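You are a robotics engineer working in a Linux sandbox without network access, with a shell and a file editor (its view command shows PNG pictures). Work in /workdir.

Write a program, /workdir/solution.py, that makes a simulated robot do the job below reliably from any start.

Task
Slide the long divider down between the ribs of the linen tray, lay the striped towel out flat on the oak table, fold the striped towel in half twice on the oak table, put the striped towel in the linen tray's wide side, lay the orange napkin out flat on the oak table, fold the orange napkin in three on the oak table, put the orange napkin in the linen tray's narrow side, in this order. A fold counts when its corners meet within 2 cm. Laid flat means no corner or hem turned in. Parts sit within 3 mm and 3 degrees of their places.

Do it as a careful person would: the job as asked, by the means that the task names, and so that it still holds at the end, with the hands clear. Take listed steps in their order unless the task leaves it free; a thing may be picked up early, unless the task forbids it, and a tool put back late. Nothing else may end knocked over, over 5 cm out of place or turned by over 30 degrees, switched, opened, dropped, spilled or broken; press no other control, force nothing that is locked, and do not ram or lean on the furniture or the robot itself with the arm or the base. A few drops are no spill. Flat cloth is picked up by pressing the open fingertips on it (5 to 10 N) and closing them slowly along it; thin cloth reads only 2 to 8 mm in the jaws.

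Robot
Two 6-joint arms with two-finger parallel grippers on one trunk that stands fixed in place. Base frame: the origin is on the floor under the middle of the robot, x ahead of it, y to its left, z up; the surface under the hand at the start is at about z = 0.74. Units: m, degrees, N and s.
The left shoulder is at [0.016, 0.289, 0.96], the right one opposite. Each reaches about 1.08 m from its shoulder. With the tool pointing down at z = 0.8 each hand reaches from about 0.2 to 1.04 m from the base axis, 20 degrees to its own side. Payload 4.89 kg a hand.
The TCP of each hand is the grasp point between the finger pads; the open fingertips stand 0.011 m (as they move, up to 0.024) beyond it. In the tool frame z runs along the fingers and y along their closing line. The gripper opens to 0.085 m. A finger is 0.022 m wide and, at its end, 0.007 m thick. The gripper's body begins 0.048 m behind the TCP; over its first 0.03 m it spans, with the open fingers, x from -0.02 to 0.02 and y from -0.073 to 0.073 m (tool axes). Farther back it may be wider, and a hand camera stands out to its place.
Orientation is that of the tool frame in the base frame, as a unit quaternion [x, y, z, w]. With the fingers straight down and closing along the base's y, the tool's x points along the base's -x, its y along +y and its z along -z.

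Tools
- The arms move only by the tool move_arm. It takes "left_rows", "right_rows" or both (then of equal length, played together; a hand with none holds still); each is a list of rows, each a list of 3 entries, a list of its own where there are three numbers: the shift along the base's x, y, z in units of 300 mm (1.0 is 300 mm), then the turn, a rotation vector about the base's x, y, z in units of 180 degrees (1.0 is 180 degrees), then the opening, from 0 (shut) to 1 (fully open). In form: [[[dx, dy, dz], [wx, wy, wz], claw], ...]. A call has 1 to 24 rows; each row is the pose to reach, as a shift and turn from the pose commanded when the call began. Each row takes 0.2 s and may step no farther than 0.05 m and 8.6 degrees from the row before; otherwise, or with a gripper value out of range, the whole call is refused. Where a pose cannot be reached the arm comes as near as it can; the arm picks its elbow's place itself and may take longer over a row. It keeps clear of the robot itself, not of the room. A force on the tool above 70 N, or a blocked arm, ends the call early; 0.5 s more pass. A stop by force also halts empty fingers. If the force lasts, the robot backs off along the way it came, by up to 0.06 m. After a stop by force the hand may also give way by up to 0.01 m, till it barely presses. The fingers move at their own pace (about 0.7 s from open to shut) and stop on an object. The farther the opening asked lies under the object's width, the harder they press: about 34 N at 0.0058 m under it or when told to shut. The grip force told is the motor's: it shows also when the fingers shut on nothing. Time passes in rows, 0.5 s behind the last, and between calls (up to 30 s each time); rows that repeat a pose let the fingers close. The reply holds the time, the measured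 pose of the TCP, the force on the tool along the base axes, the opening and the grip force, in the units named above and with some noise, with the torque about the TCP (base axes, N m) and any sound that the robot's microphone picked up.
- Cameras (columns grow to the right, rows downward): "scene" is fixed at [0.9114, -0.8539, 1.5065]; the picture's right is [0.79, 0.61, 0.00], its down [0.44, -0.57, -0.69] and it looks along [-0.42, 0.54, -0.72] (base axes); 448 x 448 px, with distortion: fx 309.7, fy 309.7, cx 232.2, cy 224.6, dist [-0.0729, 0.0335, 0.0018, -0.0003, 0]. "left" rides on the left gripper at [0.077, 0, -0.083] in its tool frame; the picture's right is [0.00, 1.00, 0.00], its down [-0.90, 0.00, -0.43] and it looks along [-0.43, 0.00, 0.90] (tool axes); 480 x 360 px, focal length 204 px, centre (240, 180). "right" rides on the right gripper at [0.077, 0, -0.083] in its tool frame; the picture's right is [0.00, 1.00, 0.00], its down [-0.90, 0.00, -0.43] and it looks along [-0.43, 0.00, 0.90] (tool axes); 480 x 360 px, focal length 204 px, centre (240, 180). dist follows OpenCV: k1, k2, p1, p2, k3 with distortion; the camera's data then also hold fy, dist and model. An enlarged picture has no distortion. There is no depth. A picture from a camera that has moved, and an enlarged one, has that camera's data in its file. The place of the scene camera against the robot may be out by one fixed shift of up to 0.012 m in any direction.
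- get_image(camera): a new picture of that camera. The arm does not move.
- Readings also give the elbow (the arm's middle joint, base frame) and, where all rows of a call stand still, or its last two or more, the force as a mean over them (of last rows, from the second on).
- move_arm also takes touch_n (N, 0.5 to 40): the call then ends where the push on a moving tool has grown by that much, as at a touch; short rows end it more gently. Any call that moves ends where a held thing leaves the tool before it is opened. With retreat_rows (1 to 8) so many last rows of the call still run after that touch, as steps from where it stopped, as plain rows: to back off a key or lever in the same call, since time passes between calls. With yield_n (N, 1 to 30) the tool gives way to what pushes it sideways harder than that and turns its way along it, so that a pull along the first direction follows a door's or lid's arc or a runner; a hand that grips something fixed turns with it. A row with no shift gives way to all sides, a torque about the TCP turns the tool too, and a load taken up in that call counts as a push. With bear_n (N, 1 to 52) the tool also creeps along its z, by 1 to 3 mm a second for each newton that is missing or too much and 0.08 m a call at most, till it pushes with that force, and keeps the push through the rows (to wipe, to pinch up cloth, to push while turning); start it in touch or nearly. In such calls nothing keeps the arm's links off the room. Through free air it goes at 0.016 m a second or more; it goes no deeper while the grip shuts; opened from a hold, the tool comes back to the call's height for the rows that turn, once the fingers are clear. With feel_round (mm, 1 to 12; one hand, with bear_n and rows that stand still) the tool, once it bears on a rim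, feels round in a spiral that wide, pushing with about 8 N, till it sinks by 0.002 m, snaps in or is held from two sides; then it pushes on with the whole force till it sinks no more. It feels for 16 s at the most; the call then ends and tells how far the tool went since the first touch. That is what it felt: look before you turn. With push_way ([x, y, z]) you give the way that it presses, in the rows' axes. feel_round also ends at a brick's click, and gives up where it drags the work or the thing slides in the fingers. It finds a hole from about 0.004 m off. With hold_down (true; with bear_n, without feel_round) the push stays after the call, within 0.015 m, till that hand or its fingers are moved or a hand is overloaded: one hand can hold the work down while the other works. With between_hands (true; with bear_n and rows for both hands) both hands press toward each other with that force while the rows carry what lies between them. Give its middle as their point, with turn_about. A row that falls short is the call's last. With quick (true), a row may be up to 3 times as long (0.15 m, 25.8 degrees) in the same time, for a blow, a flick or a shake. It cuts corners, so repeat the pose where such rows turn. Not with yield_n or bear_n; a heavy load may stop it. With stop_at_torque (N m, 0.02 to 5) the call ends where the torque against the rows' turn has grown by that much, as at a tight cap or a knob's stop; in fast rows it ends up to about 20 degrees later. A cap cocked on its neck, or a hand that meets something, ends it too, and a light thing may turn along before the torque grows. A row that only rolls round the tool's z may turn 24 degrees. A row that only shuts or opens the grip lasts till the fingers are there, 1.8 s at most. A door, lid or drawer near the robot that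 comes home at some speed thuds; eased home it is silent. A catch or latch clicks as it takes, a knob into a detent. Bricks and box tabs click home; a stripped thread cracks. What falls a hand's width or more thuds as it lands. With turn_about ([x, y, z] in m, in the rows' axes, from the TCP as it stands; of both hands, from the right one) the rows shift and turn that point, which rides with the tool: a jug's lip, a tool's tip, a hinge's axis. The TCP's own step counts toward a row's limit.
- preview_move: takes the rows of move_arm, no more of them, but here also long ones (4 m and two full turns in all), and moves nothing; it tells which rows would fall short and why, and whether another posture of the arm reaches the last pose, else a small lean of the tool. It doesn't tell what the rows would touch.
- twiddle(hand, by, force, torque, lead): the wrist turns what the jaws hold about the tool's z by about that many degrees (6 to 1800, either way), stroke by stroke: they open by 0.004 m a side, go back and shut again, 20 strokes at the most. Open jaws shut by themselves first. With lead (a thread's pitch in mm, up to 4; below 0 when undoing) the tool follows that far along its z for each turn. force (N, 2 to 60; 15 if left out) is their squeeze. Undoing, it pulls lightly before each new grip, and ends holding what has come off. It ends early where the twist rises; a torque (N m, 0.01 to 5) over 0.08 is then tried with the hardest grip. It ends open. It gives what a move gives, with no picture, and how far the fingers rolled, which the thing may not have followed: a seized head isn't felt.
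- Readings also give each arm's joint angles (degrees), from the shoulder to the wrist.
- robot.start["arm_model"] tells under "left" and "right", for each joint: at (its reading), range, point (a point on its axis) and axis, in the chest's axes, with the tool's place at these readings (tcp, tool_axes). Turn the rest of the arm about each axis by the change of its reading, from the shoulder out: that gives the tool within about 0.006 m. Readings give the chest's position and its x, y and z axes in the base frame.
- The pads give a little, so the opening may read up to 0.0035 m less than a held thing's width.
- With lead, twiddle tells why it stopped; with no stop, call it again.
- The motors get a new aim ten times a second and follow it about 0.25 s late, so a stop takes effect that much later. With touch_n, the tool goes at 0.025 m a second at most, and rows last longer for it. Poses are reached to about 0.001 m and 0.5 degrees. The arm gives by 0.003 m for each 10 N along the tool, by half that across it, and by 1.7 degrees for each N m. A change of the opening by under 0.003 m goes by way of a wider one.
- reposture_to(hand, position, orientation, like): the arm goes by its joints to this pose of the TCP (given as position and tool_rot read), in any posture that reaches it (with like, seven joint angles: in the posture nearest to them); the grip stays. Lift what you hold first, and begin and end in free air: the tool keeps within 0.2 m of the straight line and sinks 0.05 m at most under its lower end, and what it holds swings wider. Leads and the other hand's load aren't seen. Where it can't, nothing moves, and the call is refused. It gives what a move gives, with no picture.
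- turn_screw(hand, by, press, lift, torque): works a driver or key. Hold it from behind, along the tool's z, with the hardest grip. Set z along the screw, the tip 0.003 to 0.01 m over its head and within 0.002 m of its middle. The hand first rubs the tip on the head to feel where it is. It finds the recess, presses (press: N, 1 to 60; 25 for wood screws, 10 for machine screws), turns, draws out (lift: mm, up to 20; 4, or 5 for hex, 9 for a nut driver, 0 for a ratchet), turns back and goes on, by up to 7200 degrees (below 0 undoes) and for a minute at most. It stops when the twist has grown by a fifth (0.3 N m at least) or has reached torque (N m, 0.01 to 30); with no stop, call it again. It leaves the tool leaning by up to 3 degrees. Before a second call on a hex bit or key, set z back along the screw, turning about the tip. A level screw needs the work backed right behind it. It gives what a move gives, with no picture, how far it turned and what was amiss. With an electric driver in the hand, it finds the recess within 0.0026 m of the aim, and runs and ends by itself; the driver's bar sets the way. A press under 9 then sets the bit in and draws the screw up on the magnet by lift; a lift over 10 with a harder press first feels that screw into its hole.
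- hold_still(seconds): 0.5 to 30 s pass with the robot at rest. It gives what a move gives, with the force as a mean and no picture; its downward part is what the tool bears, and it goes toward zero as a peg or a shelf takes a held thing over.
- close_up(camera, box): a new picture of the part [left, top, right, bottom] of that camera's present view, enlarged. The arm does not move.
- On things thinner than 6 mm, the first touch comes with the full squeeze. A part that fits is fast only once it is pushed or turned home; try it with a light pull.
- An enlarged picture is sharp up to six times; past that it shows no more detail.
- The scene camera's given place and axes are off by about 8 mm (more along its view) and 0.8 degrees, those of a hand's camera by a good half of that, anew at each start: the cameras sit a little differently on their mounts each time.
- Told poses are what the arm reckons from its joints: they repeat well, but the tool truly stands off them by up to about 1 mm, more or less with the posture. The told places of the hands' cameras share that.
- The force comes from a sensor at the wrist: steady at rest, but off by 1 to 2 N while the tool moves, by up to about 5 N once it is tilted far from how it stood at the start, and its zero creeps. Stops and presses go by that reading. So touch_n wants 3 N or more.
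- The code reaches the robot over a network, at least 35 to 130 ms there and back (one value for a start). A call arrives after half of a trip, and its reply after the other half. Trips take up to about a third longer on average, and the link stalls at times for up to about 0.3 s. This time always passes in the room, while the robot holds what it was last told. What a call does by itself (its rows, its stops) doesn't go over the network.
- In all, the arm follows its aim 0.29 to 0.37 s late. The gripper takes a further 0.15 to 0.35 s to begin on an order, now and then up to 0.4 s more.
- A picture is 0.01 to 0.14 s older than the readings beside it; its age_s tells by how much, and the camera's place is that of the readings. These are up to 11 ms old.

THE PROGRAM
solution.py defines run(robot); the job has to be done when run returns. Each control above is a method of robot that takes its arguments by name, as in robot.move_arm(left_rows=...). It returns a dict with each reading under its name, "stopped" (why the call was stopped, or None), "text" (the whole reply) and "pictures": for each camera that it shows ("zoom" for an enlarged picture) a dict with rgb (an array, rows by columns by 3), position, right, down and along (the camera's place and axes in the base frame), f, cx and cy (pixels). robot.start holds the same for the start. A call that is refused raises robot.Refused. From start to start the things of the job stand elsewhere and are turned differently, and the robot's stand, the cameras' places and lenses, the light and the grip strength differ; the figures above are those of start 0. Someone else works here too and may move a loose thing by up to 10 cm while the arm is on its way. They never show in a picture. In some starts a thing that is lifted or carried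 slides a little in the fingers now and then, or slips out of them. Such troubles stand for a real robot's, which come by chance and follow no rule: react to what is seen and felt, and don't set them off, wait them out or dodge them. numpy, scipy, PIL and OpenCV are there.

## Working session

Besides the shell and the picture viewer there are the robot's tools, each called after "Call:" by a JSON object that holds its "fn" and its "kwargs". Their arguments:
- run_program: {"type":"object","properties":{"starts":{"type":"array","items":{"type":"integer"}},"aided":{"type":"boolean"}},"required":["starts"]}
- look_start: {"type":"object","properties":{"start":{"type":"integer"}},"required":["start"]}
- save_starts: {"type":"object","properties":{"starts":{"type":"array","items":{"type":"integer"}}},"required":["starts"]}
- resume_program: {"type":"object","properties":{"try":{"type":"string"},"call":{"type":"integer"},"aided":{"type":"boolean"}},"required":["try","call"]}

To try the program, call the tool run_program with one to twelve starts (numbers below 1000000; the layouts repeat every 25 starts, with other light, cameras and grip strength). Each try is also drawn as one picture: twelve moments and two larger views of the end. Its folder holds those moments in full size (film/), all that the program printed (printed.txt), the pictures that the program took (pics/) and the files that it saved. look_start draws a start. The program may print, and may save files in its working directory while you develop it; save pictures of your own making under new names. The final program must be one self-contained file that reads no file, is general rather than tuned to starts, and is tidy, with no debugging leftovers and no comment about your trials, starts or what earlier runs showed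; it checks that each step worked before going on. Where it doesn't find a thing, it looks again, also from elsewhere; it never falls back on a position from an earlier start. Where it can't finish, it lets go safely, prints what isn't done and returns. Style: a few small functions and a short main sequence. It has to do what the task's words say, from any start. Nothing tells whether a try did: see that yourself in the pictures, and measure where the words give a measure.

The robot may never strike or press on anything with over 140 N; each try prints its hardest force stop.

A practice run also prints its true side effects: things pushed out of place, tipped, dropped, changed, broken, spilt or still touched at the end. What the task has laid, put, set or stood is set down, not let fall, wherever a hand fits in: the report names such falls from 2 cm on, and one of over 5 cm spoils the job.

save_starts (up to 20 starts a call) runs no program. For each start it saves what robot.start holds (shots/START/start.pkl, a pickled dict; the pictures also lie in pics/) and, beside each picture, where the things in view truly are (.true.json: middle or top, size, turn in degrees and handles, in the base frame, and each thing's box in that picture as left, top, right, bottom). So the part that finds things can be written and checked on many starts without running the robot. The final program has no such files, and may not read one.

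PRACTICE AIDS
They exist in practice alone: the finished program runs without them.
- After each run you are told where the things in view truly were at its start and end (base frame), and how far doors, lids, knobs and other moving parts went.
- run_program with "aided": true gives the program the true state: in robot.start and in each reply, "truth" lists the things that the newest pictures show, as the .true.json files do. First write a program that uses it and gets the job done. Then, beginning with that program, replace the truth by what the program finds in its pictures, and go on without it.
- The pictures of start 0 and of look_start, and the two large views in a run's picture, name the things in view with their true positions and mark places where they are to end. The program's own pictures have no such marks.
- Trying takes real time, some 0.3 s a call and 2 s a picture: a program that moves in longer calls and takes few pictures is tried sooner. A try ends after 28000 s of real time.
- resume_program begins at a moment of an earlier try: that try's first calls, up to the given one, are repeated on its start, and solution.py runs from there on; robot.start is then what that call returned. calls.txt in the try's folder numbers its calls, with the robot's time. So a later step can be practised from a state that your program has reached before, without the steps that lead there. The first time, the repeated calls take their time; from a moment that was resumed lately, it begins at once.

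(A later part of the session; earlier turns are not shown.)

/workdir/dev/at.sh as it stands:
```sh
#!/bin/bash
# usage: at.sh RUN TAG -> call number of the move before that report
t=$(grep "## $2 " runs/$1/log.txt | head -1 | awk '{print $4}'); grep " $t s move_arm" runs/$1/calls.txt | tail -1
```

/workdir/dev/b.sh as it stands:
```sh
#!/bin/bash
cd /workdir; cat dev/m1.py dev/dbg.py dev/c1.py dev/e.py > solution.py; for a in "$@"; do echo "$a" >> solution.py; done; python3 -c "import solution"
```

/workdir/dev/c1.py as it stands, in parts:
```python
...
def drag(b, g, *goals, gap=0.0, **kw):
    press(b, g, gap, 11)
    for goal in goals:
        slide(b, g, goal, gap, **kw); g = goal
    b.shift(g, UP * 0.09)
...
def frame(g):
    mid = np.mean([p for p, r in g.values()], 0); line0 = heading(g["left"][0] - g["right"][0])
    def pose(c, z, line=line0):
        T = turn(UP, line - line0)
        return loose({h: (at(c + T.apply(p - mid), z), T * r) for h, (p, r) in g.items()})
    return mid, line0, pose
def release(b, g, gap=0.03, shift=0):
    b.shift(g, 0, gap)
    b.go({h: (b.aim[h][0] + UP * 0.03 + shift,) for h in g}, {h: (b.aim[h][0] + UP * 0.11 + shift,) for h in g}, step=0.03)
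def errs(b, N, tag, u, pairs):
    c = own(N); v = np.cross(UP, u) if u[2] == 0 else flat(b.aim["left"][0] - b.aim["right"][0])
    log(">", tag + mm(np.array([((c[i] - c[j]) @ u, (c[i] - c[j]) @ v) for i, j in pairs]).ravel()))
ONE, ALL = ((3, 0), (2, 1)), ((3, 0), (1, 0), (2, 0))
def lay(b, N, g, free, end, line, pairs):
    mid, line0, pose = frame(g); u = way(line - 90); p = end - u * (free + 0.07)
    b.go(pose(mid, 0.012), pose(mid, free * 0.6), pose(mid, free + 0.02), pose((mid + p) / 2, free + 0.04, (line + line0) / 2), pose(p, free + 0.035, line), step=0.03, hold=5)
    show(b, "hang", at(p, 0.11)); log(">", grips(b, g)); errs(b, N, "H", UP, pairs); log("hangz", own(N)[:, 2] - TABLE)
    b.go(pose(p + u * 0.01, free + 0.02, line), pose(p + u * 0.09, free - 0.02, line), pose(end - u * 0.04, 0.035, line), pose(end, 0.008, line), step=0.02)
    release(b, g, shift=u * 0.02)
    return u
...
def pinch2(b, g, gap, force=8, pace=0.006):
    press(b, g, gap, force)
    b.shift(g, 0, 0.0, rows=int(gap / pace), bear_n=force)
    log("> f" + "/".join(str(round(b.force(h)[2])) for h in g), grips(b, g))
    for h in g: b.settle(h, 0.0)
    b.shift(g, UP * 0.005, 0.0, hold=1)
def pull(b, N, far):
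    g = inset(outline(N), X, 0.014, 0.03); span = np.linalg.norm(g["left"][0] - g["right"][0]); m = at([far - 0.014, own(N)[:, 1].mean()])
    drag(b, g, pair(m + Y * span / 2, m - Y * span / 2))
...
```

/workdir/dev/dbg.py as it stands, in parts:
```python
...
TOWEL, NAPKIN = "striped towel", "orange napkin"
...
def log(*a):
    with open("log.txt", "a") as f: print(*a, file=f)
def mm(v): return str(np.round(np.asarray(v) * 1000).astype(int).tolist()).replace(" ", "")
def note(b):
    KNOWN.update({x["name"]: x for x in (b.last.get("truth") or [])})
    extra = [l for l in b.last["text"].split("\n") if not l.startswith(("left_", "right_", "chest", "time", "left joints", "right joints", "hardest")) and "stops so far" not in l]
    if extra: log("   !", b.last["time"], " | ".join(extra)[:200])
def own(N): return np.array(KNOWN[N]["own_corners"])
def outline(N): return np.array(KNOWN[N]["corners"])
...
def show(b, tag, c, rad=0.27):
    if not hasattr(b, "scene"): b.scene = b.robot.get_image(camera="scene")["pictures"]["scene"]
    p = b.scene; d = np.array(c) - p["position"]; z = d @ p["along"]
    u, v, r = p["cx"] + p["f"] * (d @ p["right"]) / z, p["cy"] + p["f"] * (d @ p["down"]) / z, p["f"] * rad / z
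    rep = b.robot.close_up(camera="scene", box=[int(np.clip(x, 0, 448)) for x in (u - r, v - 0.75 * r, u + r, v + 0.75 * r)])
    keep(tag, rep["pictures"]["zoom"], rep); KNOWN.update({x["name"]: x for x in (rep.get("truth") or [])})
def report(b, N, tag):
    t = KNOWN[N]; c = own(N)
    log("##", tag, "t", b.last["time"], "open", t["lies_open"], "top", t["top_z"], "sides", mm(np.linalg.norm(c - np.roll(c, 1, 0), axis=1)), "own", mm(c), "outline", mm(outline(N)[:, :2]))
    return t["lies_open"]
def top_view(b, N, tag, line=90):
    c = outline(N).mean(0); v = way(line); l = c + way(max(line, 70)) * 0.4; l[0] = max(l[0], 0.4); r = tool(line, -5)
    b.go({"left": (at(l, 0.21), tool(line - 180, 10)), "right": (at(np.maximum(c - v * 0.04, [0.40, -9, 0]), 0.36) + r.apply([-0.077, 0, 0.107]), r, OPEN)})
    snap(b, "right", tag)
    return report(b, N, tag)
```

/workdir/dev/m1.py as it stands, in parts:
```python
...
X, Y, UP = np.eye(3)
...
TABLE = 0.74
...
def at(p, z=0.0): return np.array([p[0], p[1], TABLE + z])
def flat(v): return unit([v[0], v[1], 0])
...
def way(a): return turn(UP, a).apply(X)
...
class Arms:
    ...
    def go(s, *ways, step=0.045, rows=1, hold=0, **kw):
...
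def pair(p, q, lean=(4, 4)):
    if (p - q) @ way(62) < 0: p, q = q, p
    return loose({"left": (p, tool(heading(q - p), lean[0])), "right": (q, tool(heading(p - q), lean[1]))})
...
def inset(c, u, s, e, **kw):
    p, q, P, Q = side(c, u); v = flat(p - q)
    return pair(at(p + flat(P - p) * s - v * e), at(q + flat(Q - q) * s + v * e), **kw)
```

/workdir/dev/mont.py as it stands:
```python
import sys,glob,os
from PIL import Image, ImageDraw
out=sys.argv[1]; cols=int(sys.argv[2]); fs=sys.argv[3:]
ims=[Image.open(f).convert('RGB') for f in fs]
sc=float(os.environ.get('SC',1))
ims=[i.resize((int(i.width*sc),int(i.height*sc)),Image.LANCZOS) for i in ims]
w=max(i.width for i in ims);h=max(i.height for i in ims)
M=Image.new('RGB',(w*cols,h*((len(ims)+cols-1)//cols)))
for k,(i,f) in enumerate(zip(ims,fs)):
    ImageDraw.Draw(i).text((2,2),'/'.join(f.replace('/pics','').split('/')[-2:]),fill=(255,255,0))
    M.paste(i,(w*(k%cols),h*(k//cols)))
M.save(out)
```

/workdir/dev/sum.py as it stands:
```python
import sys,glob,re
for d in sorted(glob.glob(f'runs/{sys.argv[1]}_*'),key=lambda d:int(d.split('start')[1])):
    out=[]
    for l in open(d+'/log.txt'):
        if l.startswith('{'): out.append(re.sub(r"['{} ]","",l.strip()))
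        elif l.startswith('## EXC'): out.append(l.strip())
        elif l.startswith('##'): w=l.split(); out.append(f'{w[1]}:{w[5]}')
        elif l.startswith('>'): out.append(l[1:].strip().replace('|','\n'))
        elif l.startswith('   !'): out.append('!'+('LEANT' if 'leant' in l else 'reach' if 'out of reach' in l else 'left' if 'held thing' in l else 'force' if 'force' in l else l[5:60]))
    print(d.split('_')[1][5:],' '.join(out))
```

View /tmp/a.png

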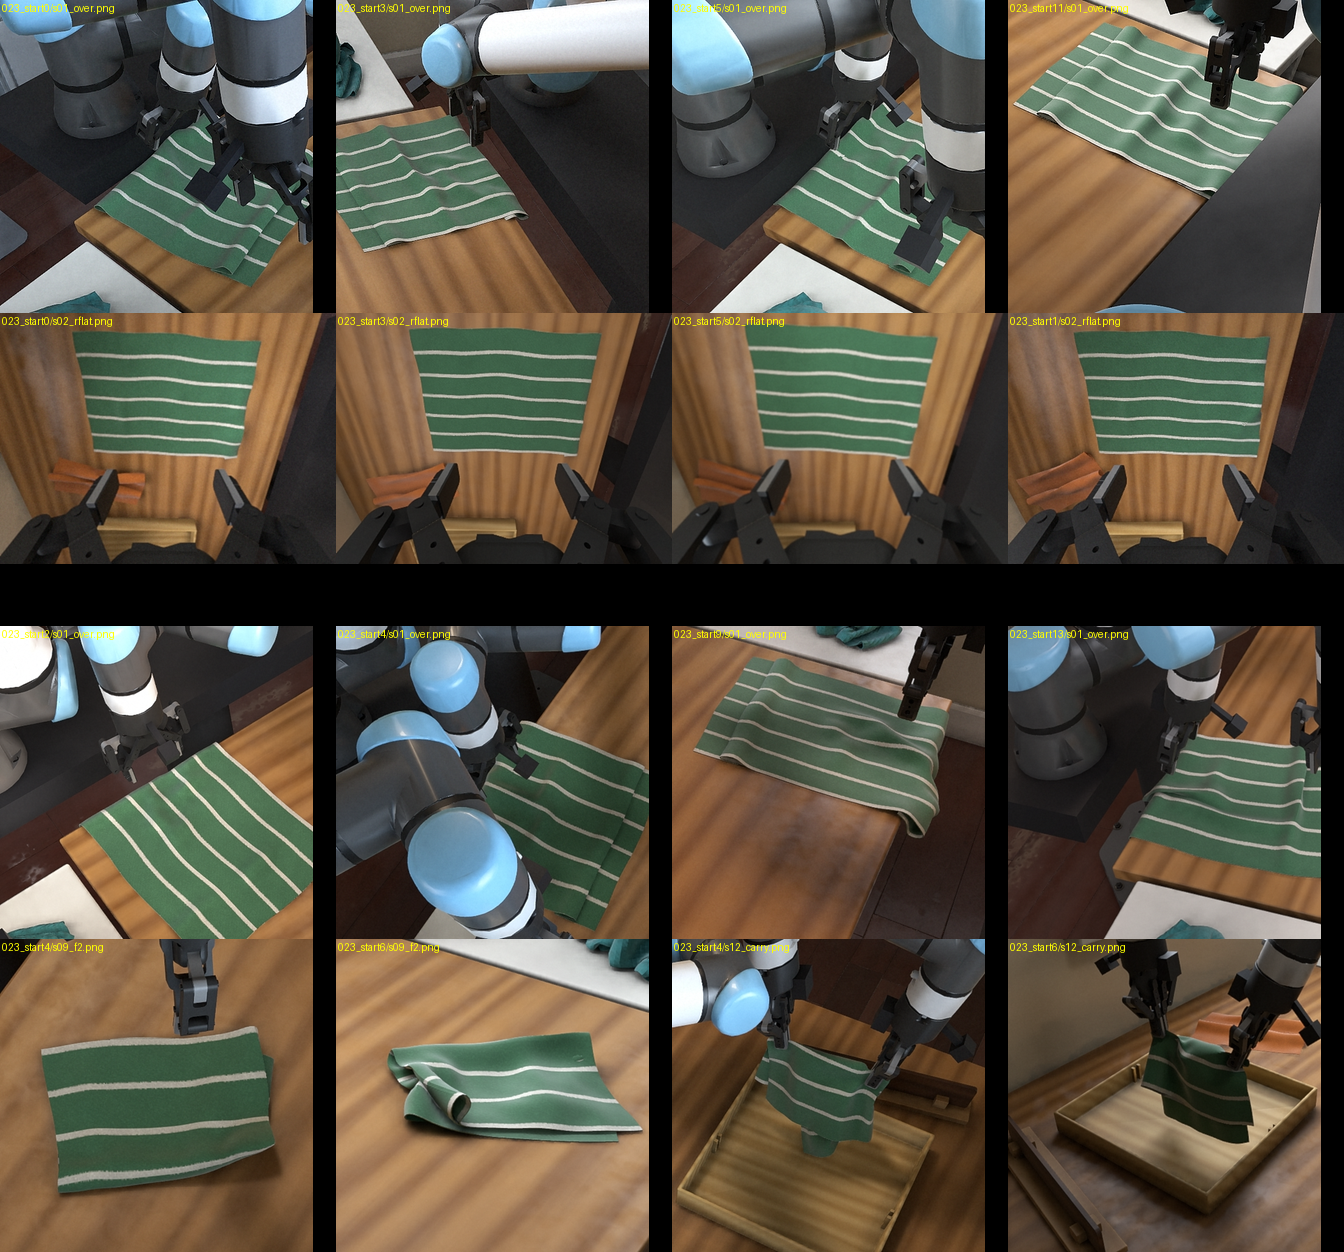

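```bash
cd /workdir; wc -c dev/e[0-9]*.py; cat dev/e7.py | cut -c1-260; echo; echo -----; cat dev/e8.py | cut -c1-260; python3 dev/sum.py 011 | cut -c1-250;  python3 dev/sum.py 012 | cut -c1-250
```

```text
 1598 dev/e1.py
 4645 dev/e10.py
 4413 dev/e11.py
 4319 dev/e12.py
 1199 dev/e13.py
 1445 dev/e2.py
 5231 dev/e20.py
 2598 dev/e3.py
 2569 dev/e4.py
 2583 dev/e5.py
 4775 dev/e6.py
 7749 dev/e7.py
 6905 dev/e8.py
  999 dev/e9.py
51028 total
VAR = {0.662: dict(gap=0.04, kind="d", rel=3, steps=2),   #2
       0.657: dict(gap=0.04, kind="d", rel=0, steps=1),  #3
       0.619: dict(gap=0.04, kind="d", rel=5, steps=1),  #5
       0.73: dict(gap=0.04, kind="d", rel=0, steps=2),   #6
       0.704: dict(gap=0.04, kind="d", rel=3, steps=3),   #14
       0.712: dict(gap=0.036, kind="diag", rel=3, roll=0, steps=2),  #9
       0.593: dict(gap=0.036, kind="diag", rel=0, roll=25, steps=2),  #11
       0.633: dict(gap=0.032, kind="small", rel=3, roll=20, steps=2),  #23
       0.653: dict(nap=1, gap=0.04, kind="d", rel=3, steps=2),  #1
       0.746: dict(nap=1, gap=0.04, kind="d", rel=0, steps=1),  #4
       0.663: dict(nap=1, gap=0.036, kind="diag", rel=3, roll=25, steps=2),  #12
       0.715: dict(nap=1, gap=0.032, kind="small", rel=0, roll=25, steps=2)}  #15
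LEAN = (10, 5)
def order(c, e):
    return e if (c[e[0]] - c[e[1]]) @ [0.4, 1, 0] > 0 else e[::-1]
def flatten(b, V, N, L, ctr, first):
    for k in range(4):
        c = corners(b, N); e = order(c, (3, 2) if k % 2 == 0 else (0, 1))
        g = edge_grips(c[e[0]], c[e[1]], c.mean(0), 0.031, 0.022, LEAN)
        b.go({h: tipat(at(g[h][0], 0.86), g[h][2]) for h in g})
        pinch(b, g, 0.04, steps=V["steps"])
        u = X * np.sign(g["left"][1][0]); H = L - 0.05; end = ctr + u * (L / 2 - 0.05)
        pose = hang(b, g, end - u * (H + 0.03), u, H)
        b.go(pose(end - u * 0.04, 0.03), pose(end, 0.006), step=0.03); b.say("laid", *g)
        unpinch(b, HANDS, u, 0.04, V["rel"])
        t = b.show(N, "flat", ctr); c = corners(b, N)
        log("SIDES", np.linalg.norm(c - np.roll(c, 1, 0), axis=1), t["lies_open"], t["top_z"])
        if t["lies_open"] > 0.96: return
def over(b, V, N, e, target, ctr):
    c = corners(b, N); e = order(c, e); gap = V["gap"]
    g = edge_grips(c[e[0]], c[e[1]], ctr, gap / 2 + 0.007, 0.02, LEAN if V["kind"] == "small" else (0, 0))
    u = g["left"][1]; v = unit(at(c[e[0]] - c[e[1]], 0)); out = {"left": v, "right": -v}; spin = {h: 0 for h in g}
    back = {h: u * (gap + 0.007) - out[h] * 0.02 for h in g}
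    if V["kind"] == "diag":
        for h, i in zip(HANDS, e):
            d = unit(u + out[h]); a = np.degrees(np.arcsin(np.cross(u, d)[2]))
            g[h] = (at(c[i] - d * (gap / 2 + 0.016), TABLE), d, Rz(a) * g[h][2]); spin[h] = -2 * a
            back[h] = unit(u - out[h]) * (gap + 0.016)
    b.go({h: tipat(at(g[h][0], 0.84), g[h][2]) for h in g})
    pinch(b, g, gap, steps=V["steps"])
    def way(t):
        w = {}
        for (h, (p, d, r)), q in zip(g.items(), target()):
            q = q + back[h]; f = (1 - np.cos(np.pi * t)) / 2
            z = TABLE + max(0.016 + 0.35 * np.linalg.norm(at(q - p, 0)) * np.sin(np.pi * t) ** 1.5, 0.025 if t < 0.5 else 0)
            w[h] = tipat(at(p + (q - p) * f, z), Rz(spin[h] * f) * Rot.from_rotvec(np.cross(d, UP) * np.radians(V["roll"]) * f) * r)
        return w
    ts = np.linspace(0, 1, 13)[1:]
    b.go(*[way(t) for t in ts[:8]], step=0.03)
    b.go(*[way(t) for t in ts[8:]], step=0.02); b.say("end", *g); b.show(N, "end", ctr); snap(b, "right", "end")
    b.go({h: (None, None, 0.3) for h in g})
    b.go({h: (b.pos(h) + UP * 0.006 - unit(back[h]) * 0.035,) for h in g}, {h: tipat(b.tip(h) + UP * 0.1, g[h][2]) for h in g}, step=0.02)
def drape(b, V, N, L, n, ctr):
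    c = corners(b, N); e = (0, 1) if c[0][0] > c[3][0] else (2, 3); f = order(c, (2, 3) if e == (0, 1) else (0, 1)); e = order(c, e)
    g = edge_grips(c[e[0]], c[e[1]], c.mean(0), 0.031, 0.022, LEAN)
    b.go({h: tipat(at(g[h][0], 0.86), g[h][2]) for h in g})
    pinch(b, g, 0.04, steps=V["steps"])
    u = X; s = 0.051; H = L - s; P = L / n; d = u * (-1) ** (n - 1)
    p0 = ctr - d * P / 2
    pose = hang(b, g, p0 - d * 0.04, u, H); log("hung", corners(b, N).tolist())
    b.go(pose(p0 + d * 0.02, H - 0.01), pose(p0 + d * (P + 0.02), H - P), step=0.02); b.show(N, "p1", ctr); snap(b, "right", "p1")
    p0 = at(corners(b, N)[list(f)].mean(0), 0)
    if n == 2:
        b.go(pose(p0 + d * (s + 0.03), 0.035), step=0.02); b.show(N, "p2", ctr)
        p0 = at(corners(b, N)[list(f)].mean(0), 0)
        b.go(pose(p0 + d * s, 0.009), step=0.015)
    else:
        b.go(pose(p0, H - 2 * P + 0.005), step=0.015); b.show(N, "p2", ctr); snap(b, "right", "p2")
        b.go(pose(p0 + d * (P - s), 0.012), step=0.01)
    b.show(N, "end", ctr); snap(b, "right", "end")
    unpinch(b, HANDS, u, 0.04, V["rel"])
def trials(b, N, rng, places):
    for k in range(4):
        p, u, ids = places(k)
        W = dict(gap=float(rng.choice([0.04, 0.06])), force=float(rng.choice([5, 10, 20]))); m = float(rng.choice([0.011, 0.011, -0.004]))
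        r = Rot.from_rotvec(np.cross(UP, u) * np.radians(5 if m < 0 else 0)) * tool(0)
        pinch(b, {"right": (p - u * (W["gap"] / 2 + m), u, r)}, tries=1, steps=3, lift=0.04, **W)
        log("ML", W, m, b.width("right"), corners(b, N)[ids, 2]); snap(b, "right", "ml"); b.show(N, "ml", p, 0.15)
        b.go({"right": tipat(at(b.tip("right"), TABLE + 0.01), tool(0))}); unpinch(b, ["right"], u * 0.3, W["gap"], 3)
def towel(b, V, rng):
    N = "striped towel"
    c = corners(b, N); m = (c[0] + c[1]) / 2
    pinch(b, {"right": (m + 0.03 * X, -X, tool(90))}, 0.07, steps=4)
    b.go({"right": tipat([0.43, m[1] + 0.02, 0.76], tool(90))}, step=0.04)
    b.go({"right": (None, None, 0.6)})
    b.go({"right": (b.pos("right") + UP * 0.06,)})
    b.go({"right": tipat([0.55, m[1] - 0.1, 0.87], tool(90)), "left": tipat([0.55, m[1] + 0.3, 0.92], tool(-90, 10))})
    ctr = np.array([0.56, m[1] + 0.01, 0.76])
    flatten(b, V, N, 0.415, ctr, 0)
    c = corners(b, N); near, far = ((0, 1), (2, 3)) if c[0][0] < c[3][0] else ((2, 3), (0, 1))
    if V["kind"] == "d": drape(b, V, N, 0.415, 2, ctr - X * 0.03)
    else: over(b, V, N, near, lambda: corners(b, N)[list(order(c, far))], ctr)
    t = top_view(b, N, "fold1"); c = corners(b, N); log(t); log("ERR1", c[0] - c[3], c[1] - c[2])
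    def places(k):
        c = corners(b, N); ids = [0, 3] if k % 2 else [1, 2]; sg = np.sign(c[ids[0]][1] - c[:, 1].mean())
        return np.array([c[ids, 0].min() - 0.022, sg * (sg * c[ids, 1]).min(), 0]), Y * sg, ids
    trials(b, N, rng, places)
def napkin(b, V, rng):
    N = "orange napkin"
    c = corners(b, N); d = unit(at(c[2] - c[3], 0)); m = (c[0] + c[3]) / 2 + d * 0.05
    pinch(b, {"right": (m, -X, tool(heading(d)))}, 0.06, steps=3)
    b.go({"right": tipat(at(m - [0.1, 0.02, 0], 0.76), tool(25))}, {"right": tipat([0.47, m[1] - 0.25, 0.76], tool(60))}, step=0.04)
    b.go({"right": (None, None, 0.6)})
    b.go({"right": (b.pos("right") + UP * 0.06,)})
    top_view(b, N, "dragged"); ctr = np.array([0.55, m[1] - 0.1, 0.76]); L = 0.263
    flatten(b, V, N, L, ctr, 0)
    c = corners(b, N); near, far = ((0, 1), (2, 3)) if c[0][0] < c[3][0] else ((2, 3), (0, 1))
    if V["kind"] == "d": drape(b, V, N, L, 3, ctr)
    else:
        over(b, V, N, near, lambda: corners(b, N)[list(order(c, far))] - X * L / 3, c.mean(0))
        b.show(N, "fold1", ctr)
        over(b, V, N, far, lambda: corners(b, N)[list(order(c, near))] - X * (L / 3 - 0.008), c.mean(0))
    t = top_view(b, N, "done"); log(t)
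    def places(k):
        c = corners(b, N); ids = [0, 3] if k % 2 else [1, 2]; sg = np.sign(c[ids[0]][1] - c[:, 1].mean())
        return np.array([c[ids, 0].mean(), sg * (sg * c[ids, 1]).min(), 0]), Y * sg, ids
    trials(b, N, rng, places)
def run(robot):
    b = Bot(robot); t0 = time.time()
    V = VAR[truth(robot.start)["linen tray"]["centre"][0]]; log(V)
    rng = np.random.default_rng(int(1e4 * robot.start["left_position"][0]))
    try: (napkin if V.get("nap") else towel)(b, V, rng)
    except Exception as e:
        import traceback; log(traceback.format_exc()); print(repr(e))
    print(time.time() - t0)

-----
VAR = {0.662: dict(v=1, stag=0.010, lean=15, l1=118, f=4),   #2
       0.657: dict(v=1, stag=0.014, lean=20, l1=28, f=6),  #3
       0.619: dict(v=2, stag=0.014, lean=15, l1=118, f=4),  #5
       0.73: dict(v=2, stag=0.010, lean=22, l1=28, f=6),   #6
       0.704: dict(v=3, stag=0.018, lean=15, l1=118, f=4),   #14
       0.712: dict(v=3, stag=0.014, lean=25, l1=28, f=3),  #9
       0.593: dict(nap=1, at=0.03, f=4),  #11
       0.633: dict(nap=1, at=0.07, f=6),  #23
       0.653: dict(nap=1, at=0.13, f=4),  #1
       0.746: dict(nap=1, at=0.03, f=6),  #4
       0.663: dict(nap=1, at=0.07, f=4),  #12
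       0.715: dict(nap=1, at=0.13, f=3)}  #15
def untuck(b, V, N, u, h):
    g = inset(outline(b, N), u, 0.045, 0.02); pinch(b, g); mid, pose = frame(g)
    carry(b, pose(mid - u * h * 0.4, h), pose(mid + u * 0.0, 0.11), pose(mid - u * 0.09, 0.015), step=0.03)
    release(b, g); report(b, N, "untucked")
    slide(b, inset(outline(b, N), u, 0.015, 0.03), u * 0.14, V["f"])
def halve(b, N, g, half, start, line, look=False):
    pinch(b, g, look=look); mid, pose = frame(g)
    u = way(line - 90) * start[1]; p = start[0]
    carry(b, pose(mid, half * 0.6), pose(mid, half + 0.03), pose(p - u * 0.03, half + 0.02, line), step=0.03, hold=3)
    b.say("hang", *g); report(b, N, "hang"); b.show(N, "hang", at(p, 0.85))
    carry(b, pose(p + u * half * 0.75, half * 0.45, line), pose(p + u * (half + 0.01), 0.008, line), step=0.02)
    report(b, N, "laid"); release(b, g, shift=u * 0.02)
    return u
def towel(b, V, tab, tray):
    N = TOWEL
    p, q, _, _ = side(outline(b, N), -X); m = (p + q) / 2
    pinch(b, {"right": (m + 0.045 * X, tool(90))}, 0.06, steps=3)
    x0 = max(tab[0] - 0.3, 0.36) + (0.08 if V["v"] == 3 else 0)
    carry(b, {"right": tipat([x0, m[1] + 0.02, 0.76], tool(90))}, step=0.04); release(b, ["right"], 0.05)
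    top_view(b, N, "dragged"); ctr = np.array([0.55, m[1] + 0.02, 0])
    if V["v"] == 1: slide(b, inset(outline(b, N), X, 0.014, 0.03), X * 0.2, V["f"])
    if V["v"] == 2:
        g = inset(outline(b, N), X, 0.031, 0.022); pinch(b, g); mid, pose = frame(g); top = at([0.33, ctr[1]], 0)
        carry(b, pose((mid + top) / 2, 0.28), pose(top, 0.41, 90), step=0.035, hold=3)
        carry(b, pose(top + X * 0.34, 0.05, 90), pose(top + X * 0.36, 0.03, 90), pose(top + X * 0.33, 0.01, 90), step=0.03)
        release(b, g); top_view(b, N, "laid")
        slide(b, inset(outline(b, N), X, 0.014, 0.03), X * 0.1, V["f"])
    if V["v"] == 3: untuck(b, V, N, -X, 0.33)
    for k in range(3):
        if top_view(b, N, "flat") > 0.97: break
        if k == 0: slide(b, inset(outline(b, N), -X, 0.014, 0.03), -X * 0.06, V["f"])
        if k == 1: slide(b, inset(outline(b, N), X, 0.014, 0.03), X * 0.1, V["f"]); top_view(b, N, "flat"); untuck(b, V, N, -X, 0.14)
    c = own(b, N); p, q = (c[0] + c[3]) / 2, (c[1] + c[2]) / 2; v = flat(p - q); l1 = V["l1"]
    u0 = way(heading(v) - 90); off = -u0 * V["stag"] / 2
    work = np.array([max(0.48, tab[0] - 0.19), tab[1] - 0.3, 0])
    u = halve(b, N, pair(p - v * 0.02 + off, q + v * 0.02 + off), 0.2, (work - way(l1 - 90) * 0.11, 1), l1)
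    top_view(b, N, "fold1", l1); c = own(b, N); log("ERR1", [((c[i] - c[j]) @ u, (c[i] - c[j]) @ way(l1)) for i, j in ((3, 0), (2, 1))])
    p, q, _, _ = side(outline(b, N), u); free = (c[2] + c[3]) / 2
    g = pair(free + u * 0.015, (p + q) / 2 - u * 0.022, (V["lean"], V["lean"]))
    u = halve(b, N, g, 0.127, (work - X * 0.06, 1), 90, look=True)
    top_view(b, N, "fold2"); c = own(b, N); log("ERR2", (c - c.mean(0)).round(3).tolist())
    p, q, _, _ = side(outline(b, N), u); r = tool(heading(p - q) % 180 - 180)
    b.go({"right": tipat([0.45, -0.6, 1.0], tool(90))})
    pinch(b, {"left": ((p + q) / 2 - u * 0.022, r)}, 0.06, look=True)
    goal = tray + Y * 0.071
    carry(b, {"left": tipat(at(b.tip("left"), 0.97), r)}, {"left": tipat(at(goal - Y * 0.07, 0.97), tool(0))}, step=0.03, hold=3); b.show(N, "carry", at(goal, 0.85)); report(b, N, "carry")
    carry(b, {"left": tipat(at(goal - Y * 0.07, 0.89), tool(0))}, {"left": tipat(at(goal + Y * 0.03, 0.81), tool(0))}, {"left": tipat(at(goal + Y * 0.055, 0.758), tool(0))}, step=0.02)
    release(b, ["left"]); b.go({"left": view(at(goal, 1.08), 0, -5)}); snap(b, "left", "tray"); report(b, N, "tray")
    c = own(b, N); log("ERR3", (c - c.mean(0)).round(3).tolist())
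def napkin(b, V, tab, tray):
    N = NAPKIN; L = 0.265
    c = own(b, N); d = flat(c[2] - c[3]); p, q, _, _ = side(outline(b, N), -X); m = (p + q) / 2 + d * 0.035
    pinch(b, {"right": (m, tool(heading(d)))}, 0.075, steps=3)
    end = np.array([max(0.37, tab[0] - 0.3), tab[1] - 0.42, 0.76])
    carry(b, {"right": tipat(end + way(35) * 0.25, tool(20))}, {"right": tipat(end, tool(35))}, step=0.04); release(b, ["right"], 0.06)
    top_view(b, N, "dragged", 35)
    c = own(b, N); u = way(heading(c[2] - c[3]) + 90)
    slide(b, inset(outline(b, N), u, 0.012, 0.03), way(120) * 0.2, V["f"])
    for k in range(4):
        if top_view(b, N, "flat", 35) > 0.97: break
        if k == 0: untuck(b, V, N, way(-60), 0.2)
        if k == 1: slide(b, inset(outline(b, N), way(120), 0.014, 0.03), way(120) * 0.08, V["f"])
        if k == 2: untuck(b, V, N, way(-60), 0.14)
    u = way(120); p, q, P, Q = side(own(b, N), u); v = flat(p - q); u = flat(p + q - P - Q)
    g = pair(P + (p - P) / 3 - v * 0.02, Q + (q - Q) / 3 + v * 0.02); pinch(b, g); mid, pose = frame(g); R = L / 3
    carry(b, pose(mid + u * R * 0.4, 0.05), pose(mid + u * R, R - 0.02), pose(mid + u * (R * 1.5), 0.045), pose(mid + u * (2 * R - 0.02), 0.01), step=0.015)
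    b.show(N, "z", mid, 0.2); release(b, g, shift=u * 0.02); top_view(b, N, "z", 35)
    p, q, P, Q = side(outline(b, N), way(210)); d = flat(P + Q - p - q); s = V["at"]; r = tool(heading(d))
    b.go({"right": tipat([0.4, -0.65, 1.0], tool(60))})
    pinch(b, {"left": ((P + Q) / 2 - d * s, r)}, 0.085, steps=4, look=True, force=6)
    goal = tray - Y * 0.101; H = L - s; e = goal + X * (L / 2 - s)
    carry(b, {"left": tipat(at(b.tip("left") - d * H * 0.5, 0.8 + H), r)}, {"left": tipat(at(e - X * (H + 0.015 if s < 0.1 else 0), 0.8 + H), tool(0))}, step=0.03, hold=3); b.show(N, "carry", at(goal, 0.87)); report(b, N, "carry")
    carry(b, {"left": tipat(at(b.tip("left"), 0.75 + H), tool(0))}, {"left": tipat(at(e, 0.755), tool(0))}, step=0.02)
    press(b, ["left"], 3); b.go({"left": (None, None, 0.9)}, rows=3, bear_n=3); b.go({"left": (b.pos("left") + UP * 0.1,)})
    b.go({"left": view(at(goal, 1.08), 0, -5)}); snap(b, "left", "tray"); report(b, N, "tray")
def run(robot):
    b = Bot(robot); t = truth(robot.start)
    V = VAR[t["linen tray"]["centre"][0]]; log(V)
    try: (napkin if V.get("nap") else towel)(b, V, np.array(t["oak table"].get("centre") or t["oak table"]["top"]), np.array(t["linen tray"]["centre"]))
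    except Exception as e:
        import traceback; log(traceback.format_exc()); print(repr(e))
1 nap:1,gap:0.04,kind:d,rel:3,steps:2 name:orangenapkin,centre:[0.582,-0.169,0.746],corners:[[0.505,-0.043,0.741],[0.545,-0.295,0.75],[0.656,-0.294,0.747],[0.627,-0.042,0.741]],top_z:0.763,own_corners:[[0.626,-0.301,0.741],[0.606,-0.059,0.741],[0.54,
2 gap:0.04,kind:d,rel:3,steps:2 name:stripedtowel,centre:[0.572,-0.2,0.743],corners:[[0.47,-0.054,0.741],[0.466,-0.35,0.756],[0.681,-0.345,0.741],[0.676,-0.054,0.742]],top_z:0.763,own_corners:[[0.658,-0.054,0.741],[0.664,-0.345,0.741],[0.596,-0.342,0
3 gap:0.04,kind:d,rel:0,steps:1 !reach !reach !left !reach name:stripedtowel,centre:[0.446,-0.32,0.745],corners:[[0.375,-0.459,0.748],[0.502,-0.468,0.741],[0.516,-0.176,0.741],[0.372,-0.177,0.741]],top_z:0.773,own_corners:[[0.516,-0.176,0.741],[0.502
 !222.3 stops so far: 3, the hardest at 70 N
 !223.5 stops so far: 3, the hardest at 70 N
 !224.7 stops so far: 3, the hardest at 70 N
 !225.9 stops so far: 3, the hardest at 70 N
 !227.1 stops so far: 3, the hardest at 70 N
 !228.2 stops so far: 3, the hardest at 70 N
 !230.0 stops so far: 3, the hardest at 70 N
 !231.5 stops so far: 3, the hardest at 70 N
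 !233.2 stops so far: 3, the hardest at 70 N
 !234.4 stops so far: 3, the hardest at 70 N
 !235.7 stops so far: 3, the hardest at 70 N
 !236.8 stops so far: 3, the hardest at 70 N
 !238.0 stops so far: 3, the hardest at 70 N
 !239.2 stops so far: 3, the hardest at 70 N
 !241.8 stops so far: 3, the hardest at 70 N
 !243.4 stops so far: 3, the hardest at 70 N
 !244.7 stops so far: 3, the hardest at 70 N
 !245.9 stops so far: 3, the hardest at 70 N
 !247.1 stops so far: 3, the hardest at 70 N
 !248.9 stops so far: 3, the hardest at 70 N
 !250.3 stops so far: 3, the hardest at 70 N
 !252.2 stops so far: 3, the hardest at 70 N
 !253.4 stops so far: 3, the hardest at 70 N
 !254.6 stops so far: 3, the hardest at 70 N
 !255.8 stops so far: 3, the hardest at 70 N
 !257.0 stops so far: 3, the hardest at 70 N
 !258.2 stops so far: 3, the hardest at 70 N
 !259.4 stops so far: 3, the hardest at 70 N
 !267.4 stops so far: 3, the hardest at 70 N
 !269.0 stops so far: 3, the hardest at 70 N
 !270.2 stops so far: 3, the hardest at 70 N
 !271.4 stops so far: 3, the hardest at 70 N
 !272.6 stops so far: 3, the hardest at 70 N
 !273.8 stops so far: 3, the hardest at 70 N
 !275.0 stops so far: 3, the hardest at 70 N
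 !276.2 stops so far: 3, the hardest at 70 N
 !278.0 stops so far: 3, the hardest at 70 N
 !279.4 stops so far: 3, the hardest at 70 N

4 nap:1,gap:0.04,kind:d,rel:0,steps:1 name:orangenapkin,centre:[0.586,-0.125,0.745],corners:[[0.544,-0.25,0.756],[0.62,-0.264,0.755],[0.671,-0.044,0.741],[0.549,0.017,0.743]],top_z:0.769,own_corners:[[0.58,-0.265,0.744],[0.671,-0.044,0.741],[0.549,0.
5 gap:0.04,kind:d,rel:5,steps:1 !reach !reach !reach !reach !reach !reach !reach !reach name:stripedtowel,centre:[0.503,-0.326,0.744],corners:[[0.397,-0.461,0.749],[0.581,-0.473,0.744],[0.615,-0.183,0.741],[0.424,-0.174,0.759]],top_z:0.767,own_corner
 !225.0 stops so far: 3, the hardest at 70 N
 !226.2 stops so far: 3, the hardest at 70 N
 !227.3 stops so far: 3, the hardest at 70 N
 !228.5 stops so far: 3, the hardest at 70 N
 !229.7 stops so far: 3, the hardest at 70 N
 !230.9 stops so far: 3, the hardest at 70 N
 !233.3 stops so far: 3, the hardest at 70 N
 !234.7 stops so far: 3, the hardest at 70 N
 !236.5 stops so far: 3, the hardest at 70 N
 !237.7 stops so far: 3, the hardest at 70 N
 !238.8 stops so far: 3, the hardest at 70 N
 !240.0 stops so far: 3, the hardest at 70 N
 !241.2 stops so far: 3, the hardest at 70 N
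 !249.2 stops so far: 3, the hardest at 70 N
 !250.8 stops so far: 3, the hardest at 70 N
 !252.1 stops so far: 3, the hardest at 70 N
 !253.3 stops so far: 3, the hardest at 70 N
 !254.5 stops so far: 3, the hardest at 70 N
 !255.7 stops so far: 3, the hardest at 70 N
 !256.8 stops so far: 3, the hardest at 70 N
 !258.0 stops so far: 3, the hardest at 70 N
 !259.8 stops so far: 3, the hardest at 70 N
 !261.2 stops so far: 3, the hardest at 70 N
 !262.9 stops so far: 3, the hardest at 70 N
 !264.1 stops so far: 3, the hardest at 70 N
 !265.3 stops so far: 3, the hardest at 70 N
 !266.5 stops so far: 3, the hardest at 70 N
 !267.7 stops so far: 3, the hardest at 70 N
 !275.4 stops so far: 3, the hardest at 70 N
 !277.0 stops so far: 3, the hardest at 70 N
 !278.3 stops so far: 3, the hardest at 70 N
 !279.5 stops so far: 3, the hardest at 70 N
 !280.6 stops so far: 3, the hardest at 70 N
 !281.8 stops so far: 3, the hardest at 70 N
 !283.0 stops so far: 3, the hardest at 70 N
 !284.2 stops so far: 3, the hardest at 70 N
 !286.0 stops so far: 3, the hardest at 70 N
 !287.4 stops so far: 3, the hardest at 70 N
 !289.1 stops so far: 3, the hardest at 70 N
 !290.3 stops so far: 3, the hardest at 70 N
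 !292.5 stops so far: 3, the hardest at 70 N
 !293.6 stops so far: 3, the hardest at 70 N
 !force !299.0 stops so far: 4, the hardest at 70 N
 !300.6 stops so far: 4, the hardest at 70 N
 !301.8 stops so far: 4, the hardest at 70 N
 !303.0 stops so far: 4, the hardest at 70 N
 !304.2 stops so far: 4, the hardest at 70 N
 !305.4 stops so far: 4, the hardest at 70 N
 !306.5 stops so far: 4, the hardest at 70 N
 !307.7 stops so far: 4, the hardest at 70 N
 !309.5 stops so far: 4, the hardest at 70 N
 !310.9 stops so far: 4, the hardest at 70 N

6 gap:0.04,kind:d,rel:0,steps:2 !reach !reach name:stripedtowel,centre:[0.521,-0.199,0.752],corners:[[0.445,-0.096,0.75],[0.436,-0.317,0.742],[0.643,-0.289,0.744],[0.567,-0.075,0.748]],top_z:0.785,own_corners:[[0.579,-0.112,0.741],[0.643,-0.289,0.744
9 gap:0.036,kind:diag,rel:3,roll:0,steps:2 !reach !reach !left name:stripedtowel,centre:[0.648,-0.246,0.748],corners:[[0.565,-0.11,0.76],[0.573,-0.399,0.754],[0.761,-0.372,0.745],[0.708,-0.082,0.741]],top_z:0.772,own_corners:[[0.553,-0.159,0.749],[0.
11 gap:0.036,kind:diag,rel:0,roll:25,steps:2 !left
12 nap:1,gap:0.036,kind:diag,rel:3,roll:25,steps:2 !left !left !left
14 gap:0.04,kind:d,rel:3,steps:3 !reach !reach !left !reach name:stripedtowel,centre:[0.514,-0.425,0.746],corners:[[0.417,-0.292,0.755],[0.421,-0.563,0.745],[0.603,-0.555,0.754],[0.615,-0.272,0.743]],top_z:0.772,own_corners:[[0.615,-0.272,0.743],[0.6
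15 nap:1,gap:0.032,kind:small,rel:0,roll:25,steps:2 name:orangenapkin,centre:[0.501,-0.137,0.747],corners:[[0.434,-0.018,0.745],[0.487,-0.285,0.741],[0.597,-0.24,0.758],[0.497,0.001,0.741]],top_z:0.787,own_corners:[[0.519,-0.285,0.742],[0.481,-0.058,
23 gap:0.032,kind:small,rel:3,roll:20,steps:2 !reach !left !reach !left name:stripedtowel,centre:[0.65,-0.329,0.748],corners:[[0.564,-0.209,0.76],[0.61,-0.497,0.754],[0.773,-0.451,0.744],[0.695,-0.168,0.745]],top_z:0.779,own_corners:[[0.608,-0.175,0.
1 nap:1,at:0.13,f:4 dragged:0.41 !reach flat:0.41 !reach !55.1 stopped in row 1 (right hand): the arm was blocked !reach !reach !71.9 stopped in row 2 (right hand): the arm was blocked
2 v:1,stag:0.01,lean:15,l1:118,f:4 dragged:0.74 !reach !reach flat:0.99 hang:0.07 laid:0.49 fold1:0.52 hang:0.19 laid:0.28 fold2:0.29 carry:0.19 tray:0.26
3 v:1,stag:0.014,lean:20,l1:28,f:6 !left dragged:0.65 !reach !reach flat:0.9 flat:0.93 !reach !reach flat:0.92 untucked:0.66 flat:0.67 hang:0.23 laid:0.47 fold1:0.49 hang:0.22 laid:0.28 fold2:0.29 carry:0.13 tray:0.24
4 nap:1,at:0.03,f:6 dragged:0.4 flat:0.58 untucked:0.31 flat:0.39 flat:0.35 untucked:0.36 !reach flat:0.4 !reach !reach z:0.39 carry:0.14 tray:0.35
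5 v:2,stag:0.014,lean:15,l1:118,f:4 dragged:0.64 !left laid:0.64 flat:0.74 flat:0.81 !reach !reach flat:0.81 untucked:0.56 flat:0.63 !left hang:0.15 laid:0.52 fold1:0.56 hang:0.14 laid:0.3 fold2:0.31 carry:0.16 tray:0.21
6 v:2,stag:0.01,lean:22,l1:28,f:6 dragged:0.62 laid:0.61 flat:0.74 flat:0.75 flat:0.74 untucked:0.46 flat:0.55 hang:0.15 laid:0.43 fold1:0.47 hang:0.23 laid:0.28 fold2:0.28 carry:0.25 tray:0.34
9 v:3,stag:0.014,lean:25,l1:28,f:3 dragged:0.63 untucked:0.32 flat:0.54 !reach flat:0.62 flat:0.66 untucked:0.55 flat:0.56 hang:0.27 laid:0.53 fold1:0.55 hang:0.21 laid:0.31 fold2:0.32 carry:0.18 tray:0.34
11 nap:1,at:0.03,f:4 dragged:0.39 flat:0.53 untucked:0.4 flat:0.41 flat:0.45 !reach untucked:0.38 flat:0.41 !reach z:0.37 !reach !reach !reach !reach
12 nap:1,at:0.07,f:4 dragged:0.36 flat:0.51 untucked:0.34 flat:0.39 flat:0.41 untucked:0.37 flat:0.42 !reach !force z:0.57 carry:0.16 tray:0.37
14 v:3,stag:0.018,lean:15,l1:118,f:4 dragged:0.57 !left untucked:0.29 flat:0.33 flat:0.33 flat:0.33 untucked:0.32 flat:0.32 hang:0.18 laid:0.43 fold1:0.44 hang:0.16 laid:0.25 fold2:0.29 carry:0.16 tray:0.26
15 nap:1,at:0.13,f:3 dragged:0.38 flat:0.56 untucked:0.33 flat:0.4 flat:0.41 untucked:0.33 flat:0.32 !reach !reach z:0.49 !reach !reach !reach !reach !reach !reach !reach !reach !reach !reach
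23 nap:1,at:0.07,f:6 dragged:0.39 flat:0.51 untucked:0.37 flat:0.39 flat:0.43 !left untucked:0.35 flat:0.42 z:0.35 carry:0.14 tray:0.29
```

```bash
cd /workdir; dev/at.sh 023_start3 flat; dev/at.sh 023_start2 flat; dev/at.sh 023_start2 fold1; dev/at.sh 023_start4 fold2; cat > dev/e.py <<'E'
def untuck(b, N, s=0.065, flap=0.082):
    g = inset(outline(N), -X, s, 0.022); pinch2(b, g, 0.04); mid, _, pose = frame(g)
    b.go(pose(mid, 0.012), pose(mid - X * 0.02, flap + 0.03), step=0.02, hold=3); show(b, "up", mid, 0.22); log("> z" + mm(own(N)[:2, 2] - TABLE))
    b.go(pose(mid - X * 0.02, flap + 0.012), pose(mid + X * 0.03, flap - 0.025), pose(mid + X * 0.075, 0.01), step=0.015); show(b, "down", mid, 0.22)
    release(b, g); show(b, "rel", mid, 0.22); report(b, N, "rel")
    g = inset(outline(N), -X, 0.014, 0.03); span = np.linalg.norm(g["left"][0] - g["right"][0]); m = at([0.3, own(N)[:, 1].mean()])
    drag(b, g, pair(m + Y * span / 2, m - Y * span / 2)); top_view(b, N, "near")
def shear(b, N, tag):
    c = own(N); v = flat(c[0] + c[3] - c[1] - c[2]); errs(b, N, tag, np.cross(v, UP), ONE); log("> W" + mm([np.linalg.norm(c[i] - c[j]) for i, j in ((0, 1), (2, 3), (0, 2), (1, 3))]))
def smooth(b, N, i, j, by):
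    c = own(N); m = c.mean(0); p, q = (at(c[k] + flat(m - c[k]) * 0.03) for k in (i, j)); d = flat(p - q)
    drag(b, pair(p, q), pair(p + d * by / 2, q - d * by / 2), hold=4)
def run(robot):
    b = Arms(robot); note(b); N = TOWEL; show(b, "s", [0.55, -0.3, 0.74])
    pull(b, N, 0.8); untuck(b, N); shear(b, N, "S")
    pull(b, N, 0.79); top_view(b, N, "far"); shear(b, N, "S")
    smooth(b, N, 3, 1, 0.03); top_view(b, N, "diag"); shear(b, N, "S")
    c = own(N); p, q = at(c[0] + c[3]) / 2, at(c[1] + c[2]) / 2; v = flat(p - q)
    g = pair(at(p - v * 0.022), at(q + v * 0.022)); pinch2(b, g, 0.04)
    u = lay(b, N, g, 0.2, at([0.48, -0.22]) + way(32) * 0.1, 122, ONE)
    top_view(b, N, "fold1", 122); errs(b, N, "E1", u, ONE)
E
dev/b.sh
```

```text
29 48.8 s move_arm
29 45.6 s move_arm
41 72.9 s move_arm
57 105.1 s move_arm
```

Call:
{"fn": "resume_program", "kwargs": {"try": "023_start3", "call": 29, "aided": true}}

```text
start 3: the program ran to its end; ended at 163 s after 65 calls; force stops 5, the hardest at 70 N; side effects: none; picture: runs/024_start3/film.png
truly, at the start (base frame, m): linen tray middle [0.657, 0.279, 0.762], turned -91.0 degrees; long divider middle [0.694, 0.562, 0.777], turned 5.0 degrees; striped towel middle [0.84, -0.324, 0.745], its own corners [[0.772, -0.177, 0.741], [0.748, -0.461, 0.741], [0.951, -0.47, 0.741], [0.941, -0.185, 0.741]], 49% lying open; oak table top [0.63, 0.12, 0.74], turned -90.0 degrees; linen tray's wide side top [0.658, 0.35, 0.745], turned -91.0 degrees; orange napkin middle [0.801, -0.022, 0.744], its own corners [[0.676, -0.074, 0.741], [0.933, -0.03, 0.741], [0.906, 0.095, 0.741], [0.658, 0.006, 0.741]], 52% lying open; linen tray's narrow side top [0.655, 0.178, 0.745], turned -91.0 degrees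; divider stand middle [0.694, 0.562, 0.755], turned 5.0 degrees
truly, at the end (base frame, m): linen tray middle [0.657, 0.279, 0.762], turned -91.0 degrees; long divider middle [0.694, 0.562, 0.777], turned 5.0 degrees; striped towel middle [0.479, -0.219, 0.743], its own corners [[0.302, -0.138, 0.742], [0.447, -0.396, 0.741], [0.49, -0.398, 0.741], [0.318, -0.158, 0.741]], 53% lying open; oak table top [0.63, 0.12, 0.74], turned -90.0 degrees; linen tray's wide side top [0.658, 0.35, 0.745], turned -91.0 degrees; orange napkin middle [0.801, -0.022, 0.744], its own corners [[0.676, -0.074, 0.741], [0.933, -0.03, 0.741], [0.906, 0.095, 0.741], [0.658, 0.006, 0.741]], 52% lying open; linen tray's narrow side top [0.655, 0.178, 0.745], turned -91.0 degrees
```

```bash
cd /workdir; python3 dev/sum.py 024; SC=0.75 python3 dev/mont.py /tmp/a.png 4 runs/024_start3/s0[1-8]*.png
```

```text
3 F9/8 f11/3 l1.7/31 r2.5/12 z[43,17] rel:0.66 !force !force !force F2/3 near:1.0 S[448,-7,440,-4] W[294,290,535,529] F10/8 far:1.0 S[449,-11,450,-3] W[297,289,541,533] !force !force F4/5 diag:0.96 S[439,23,434,23] W[292,293,514,539] f9/8 l2.0/32 r2.5/27 l2.0/33 r2.0/26 H[-4,-25,29,-25] fold1:0.53 E1[3,-25,35,-24]
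```

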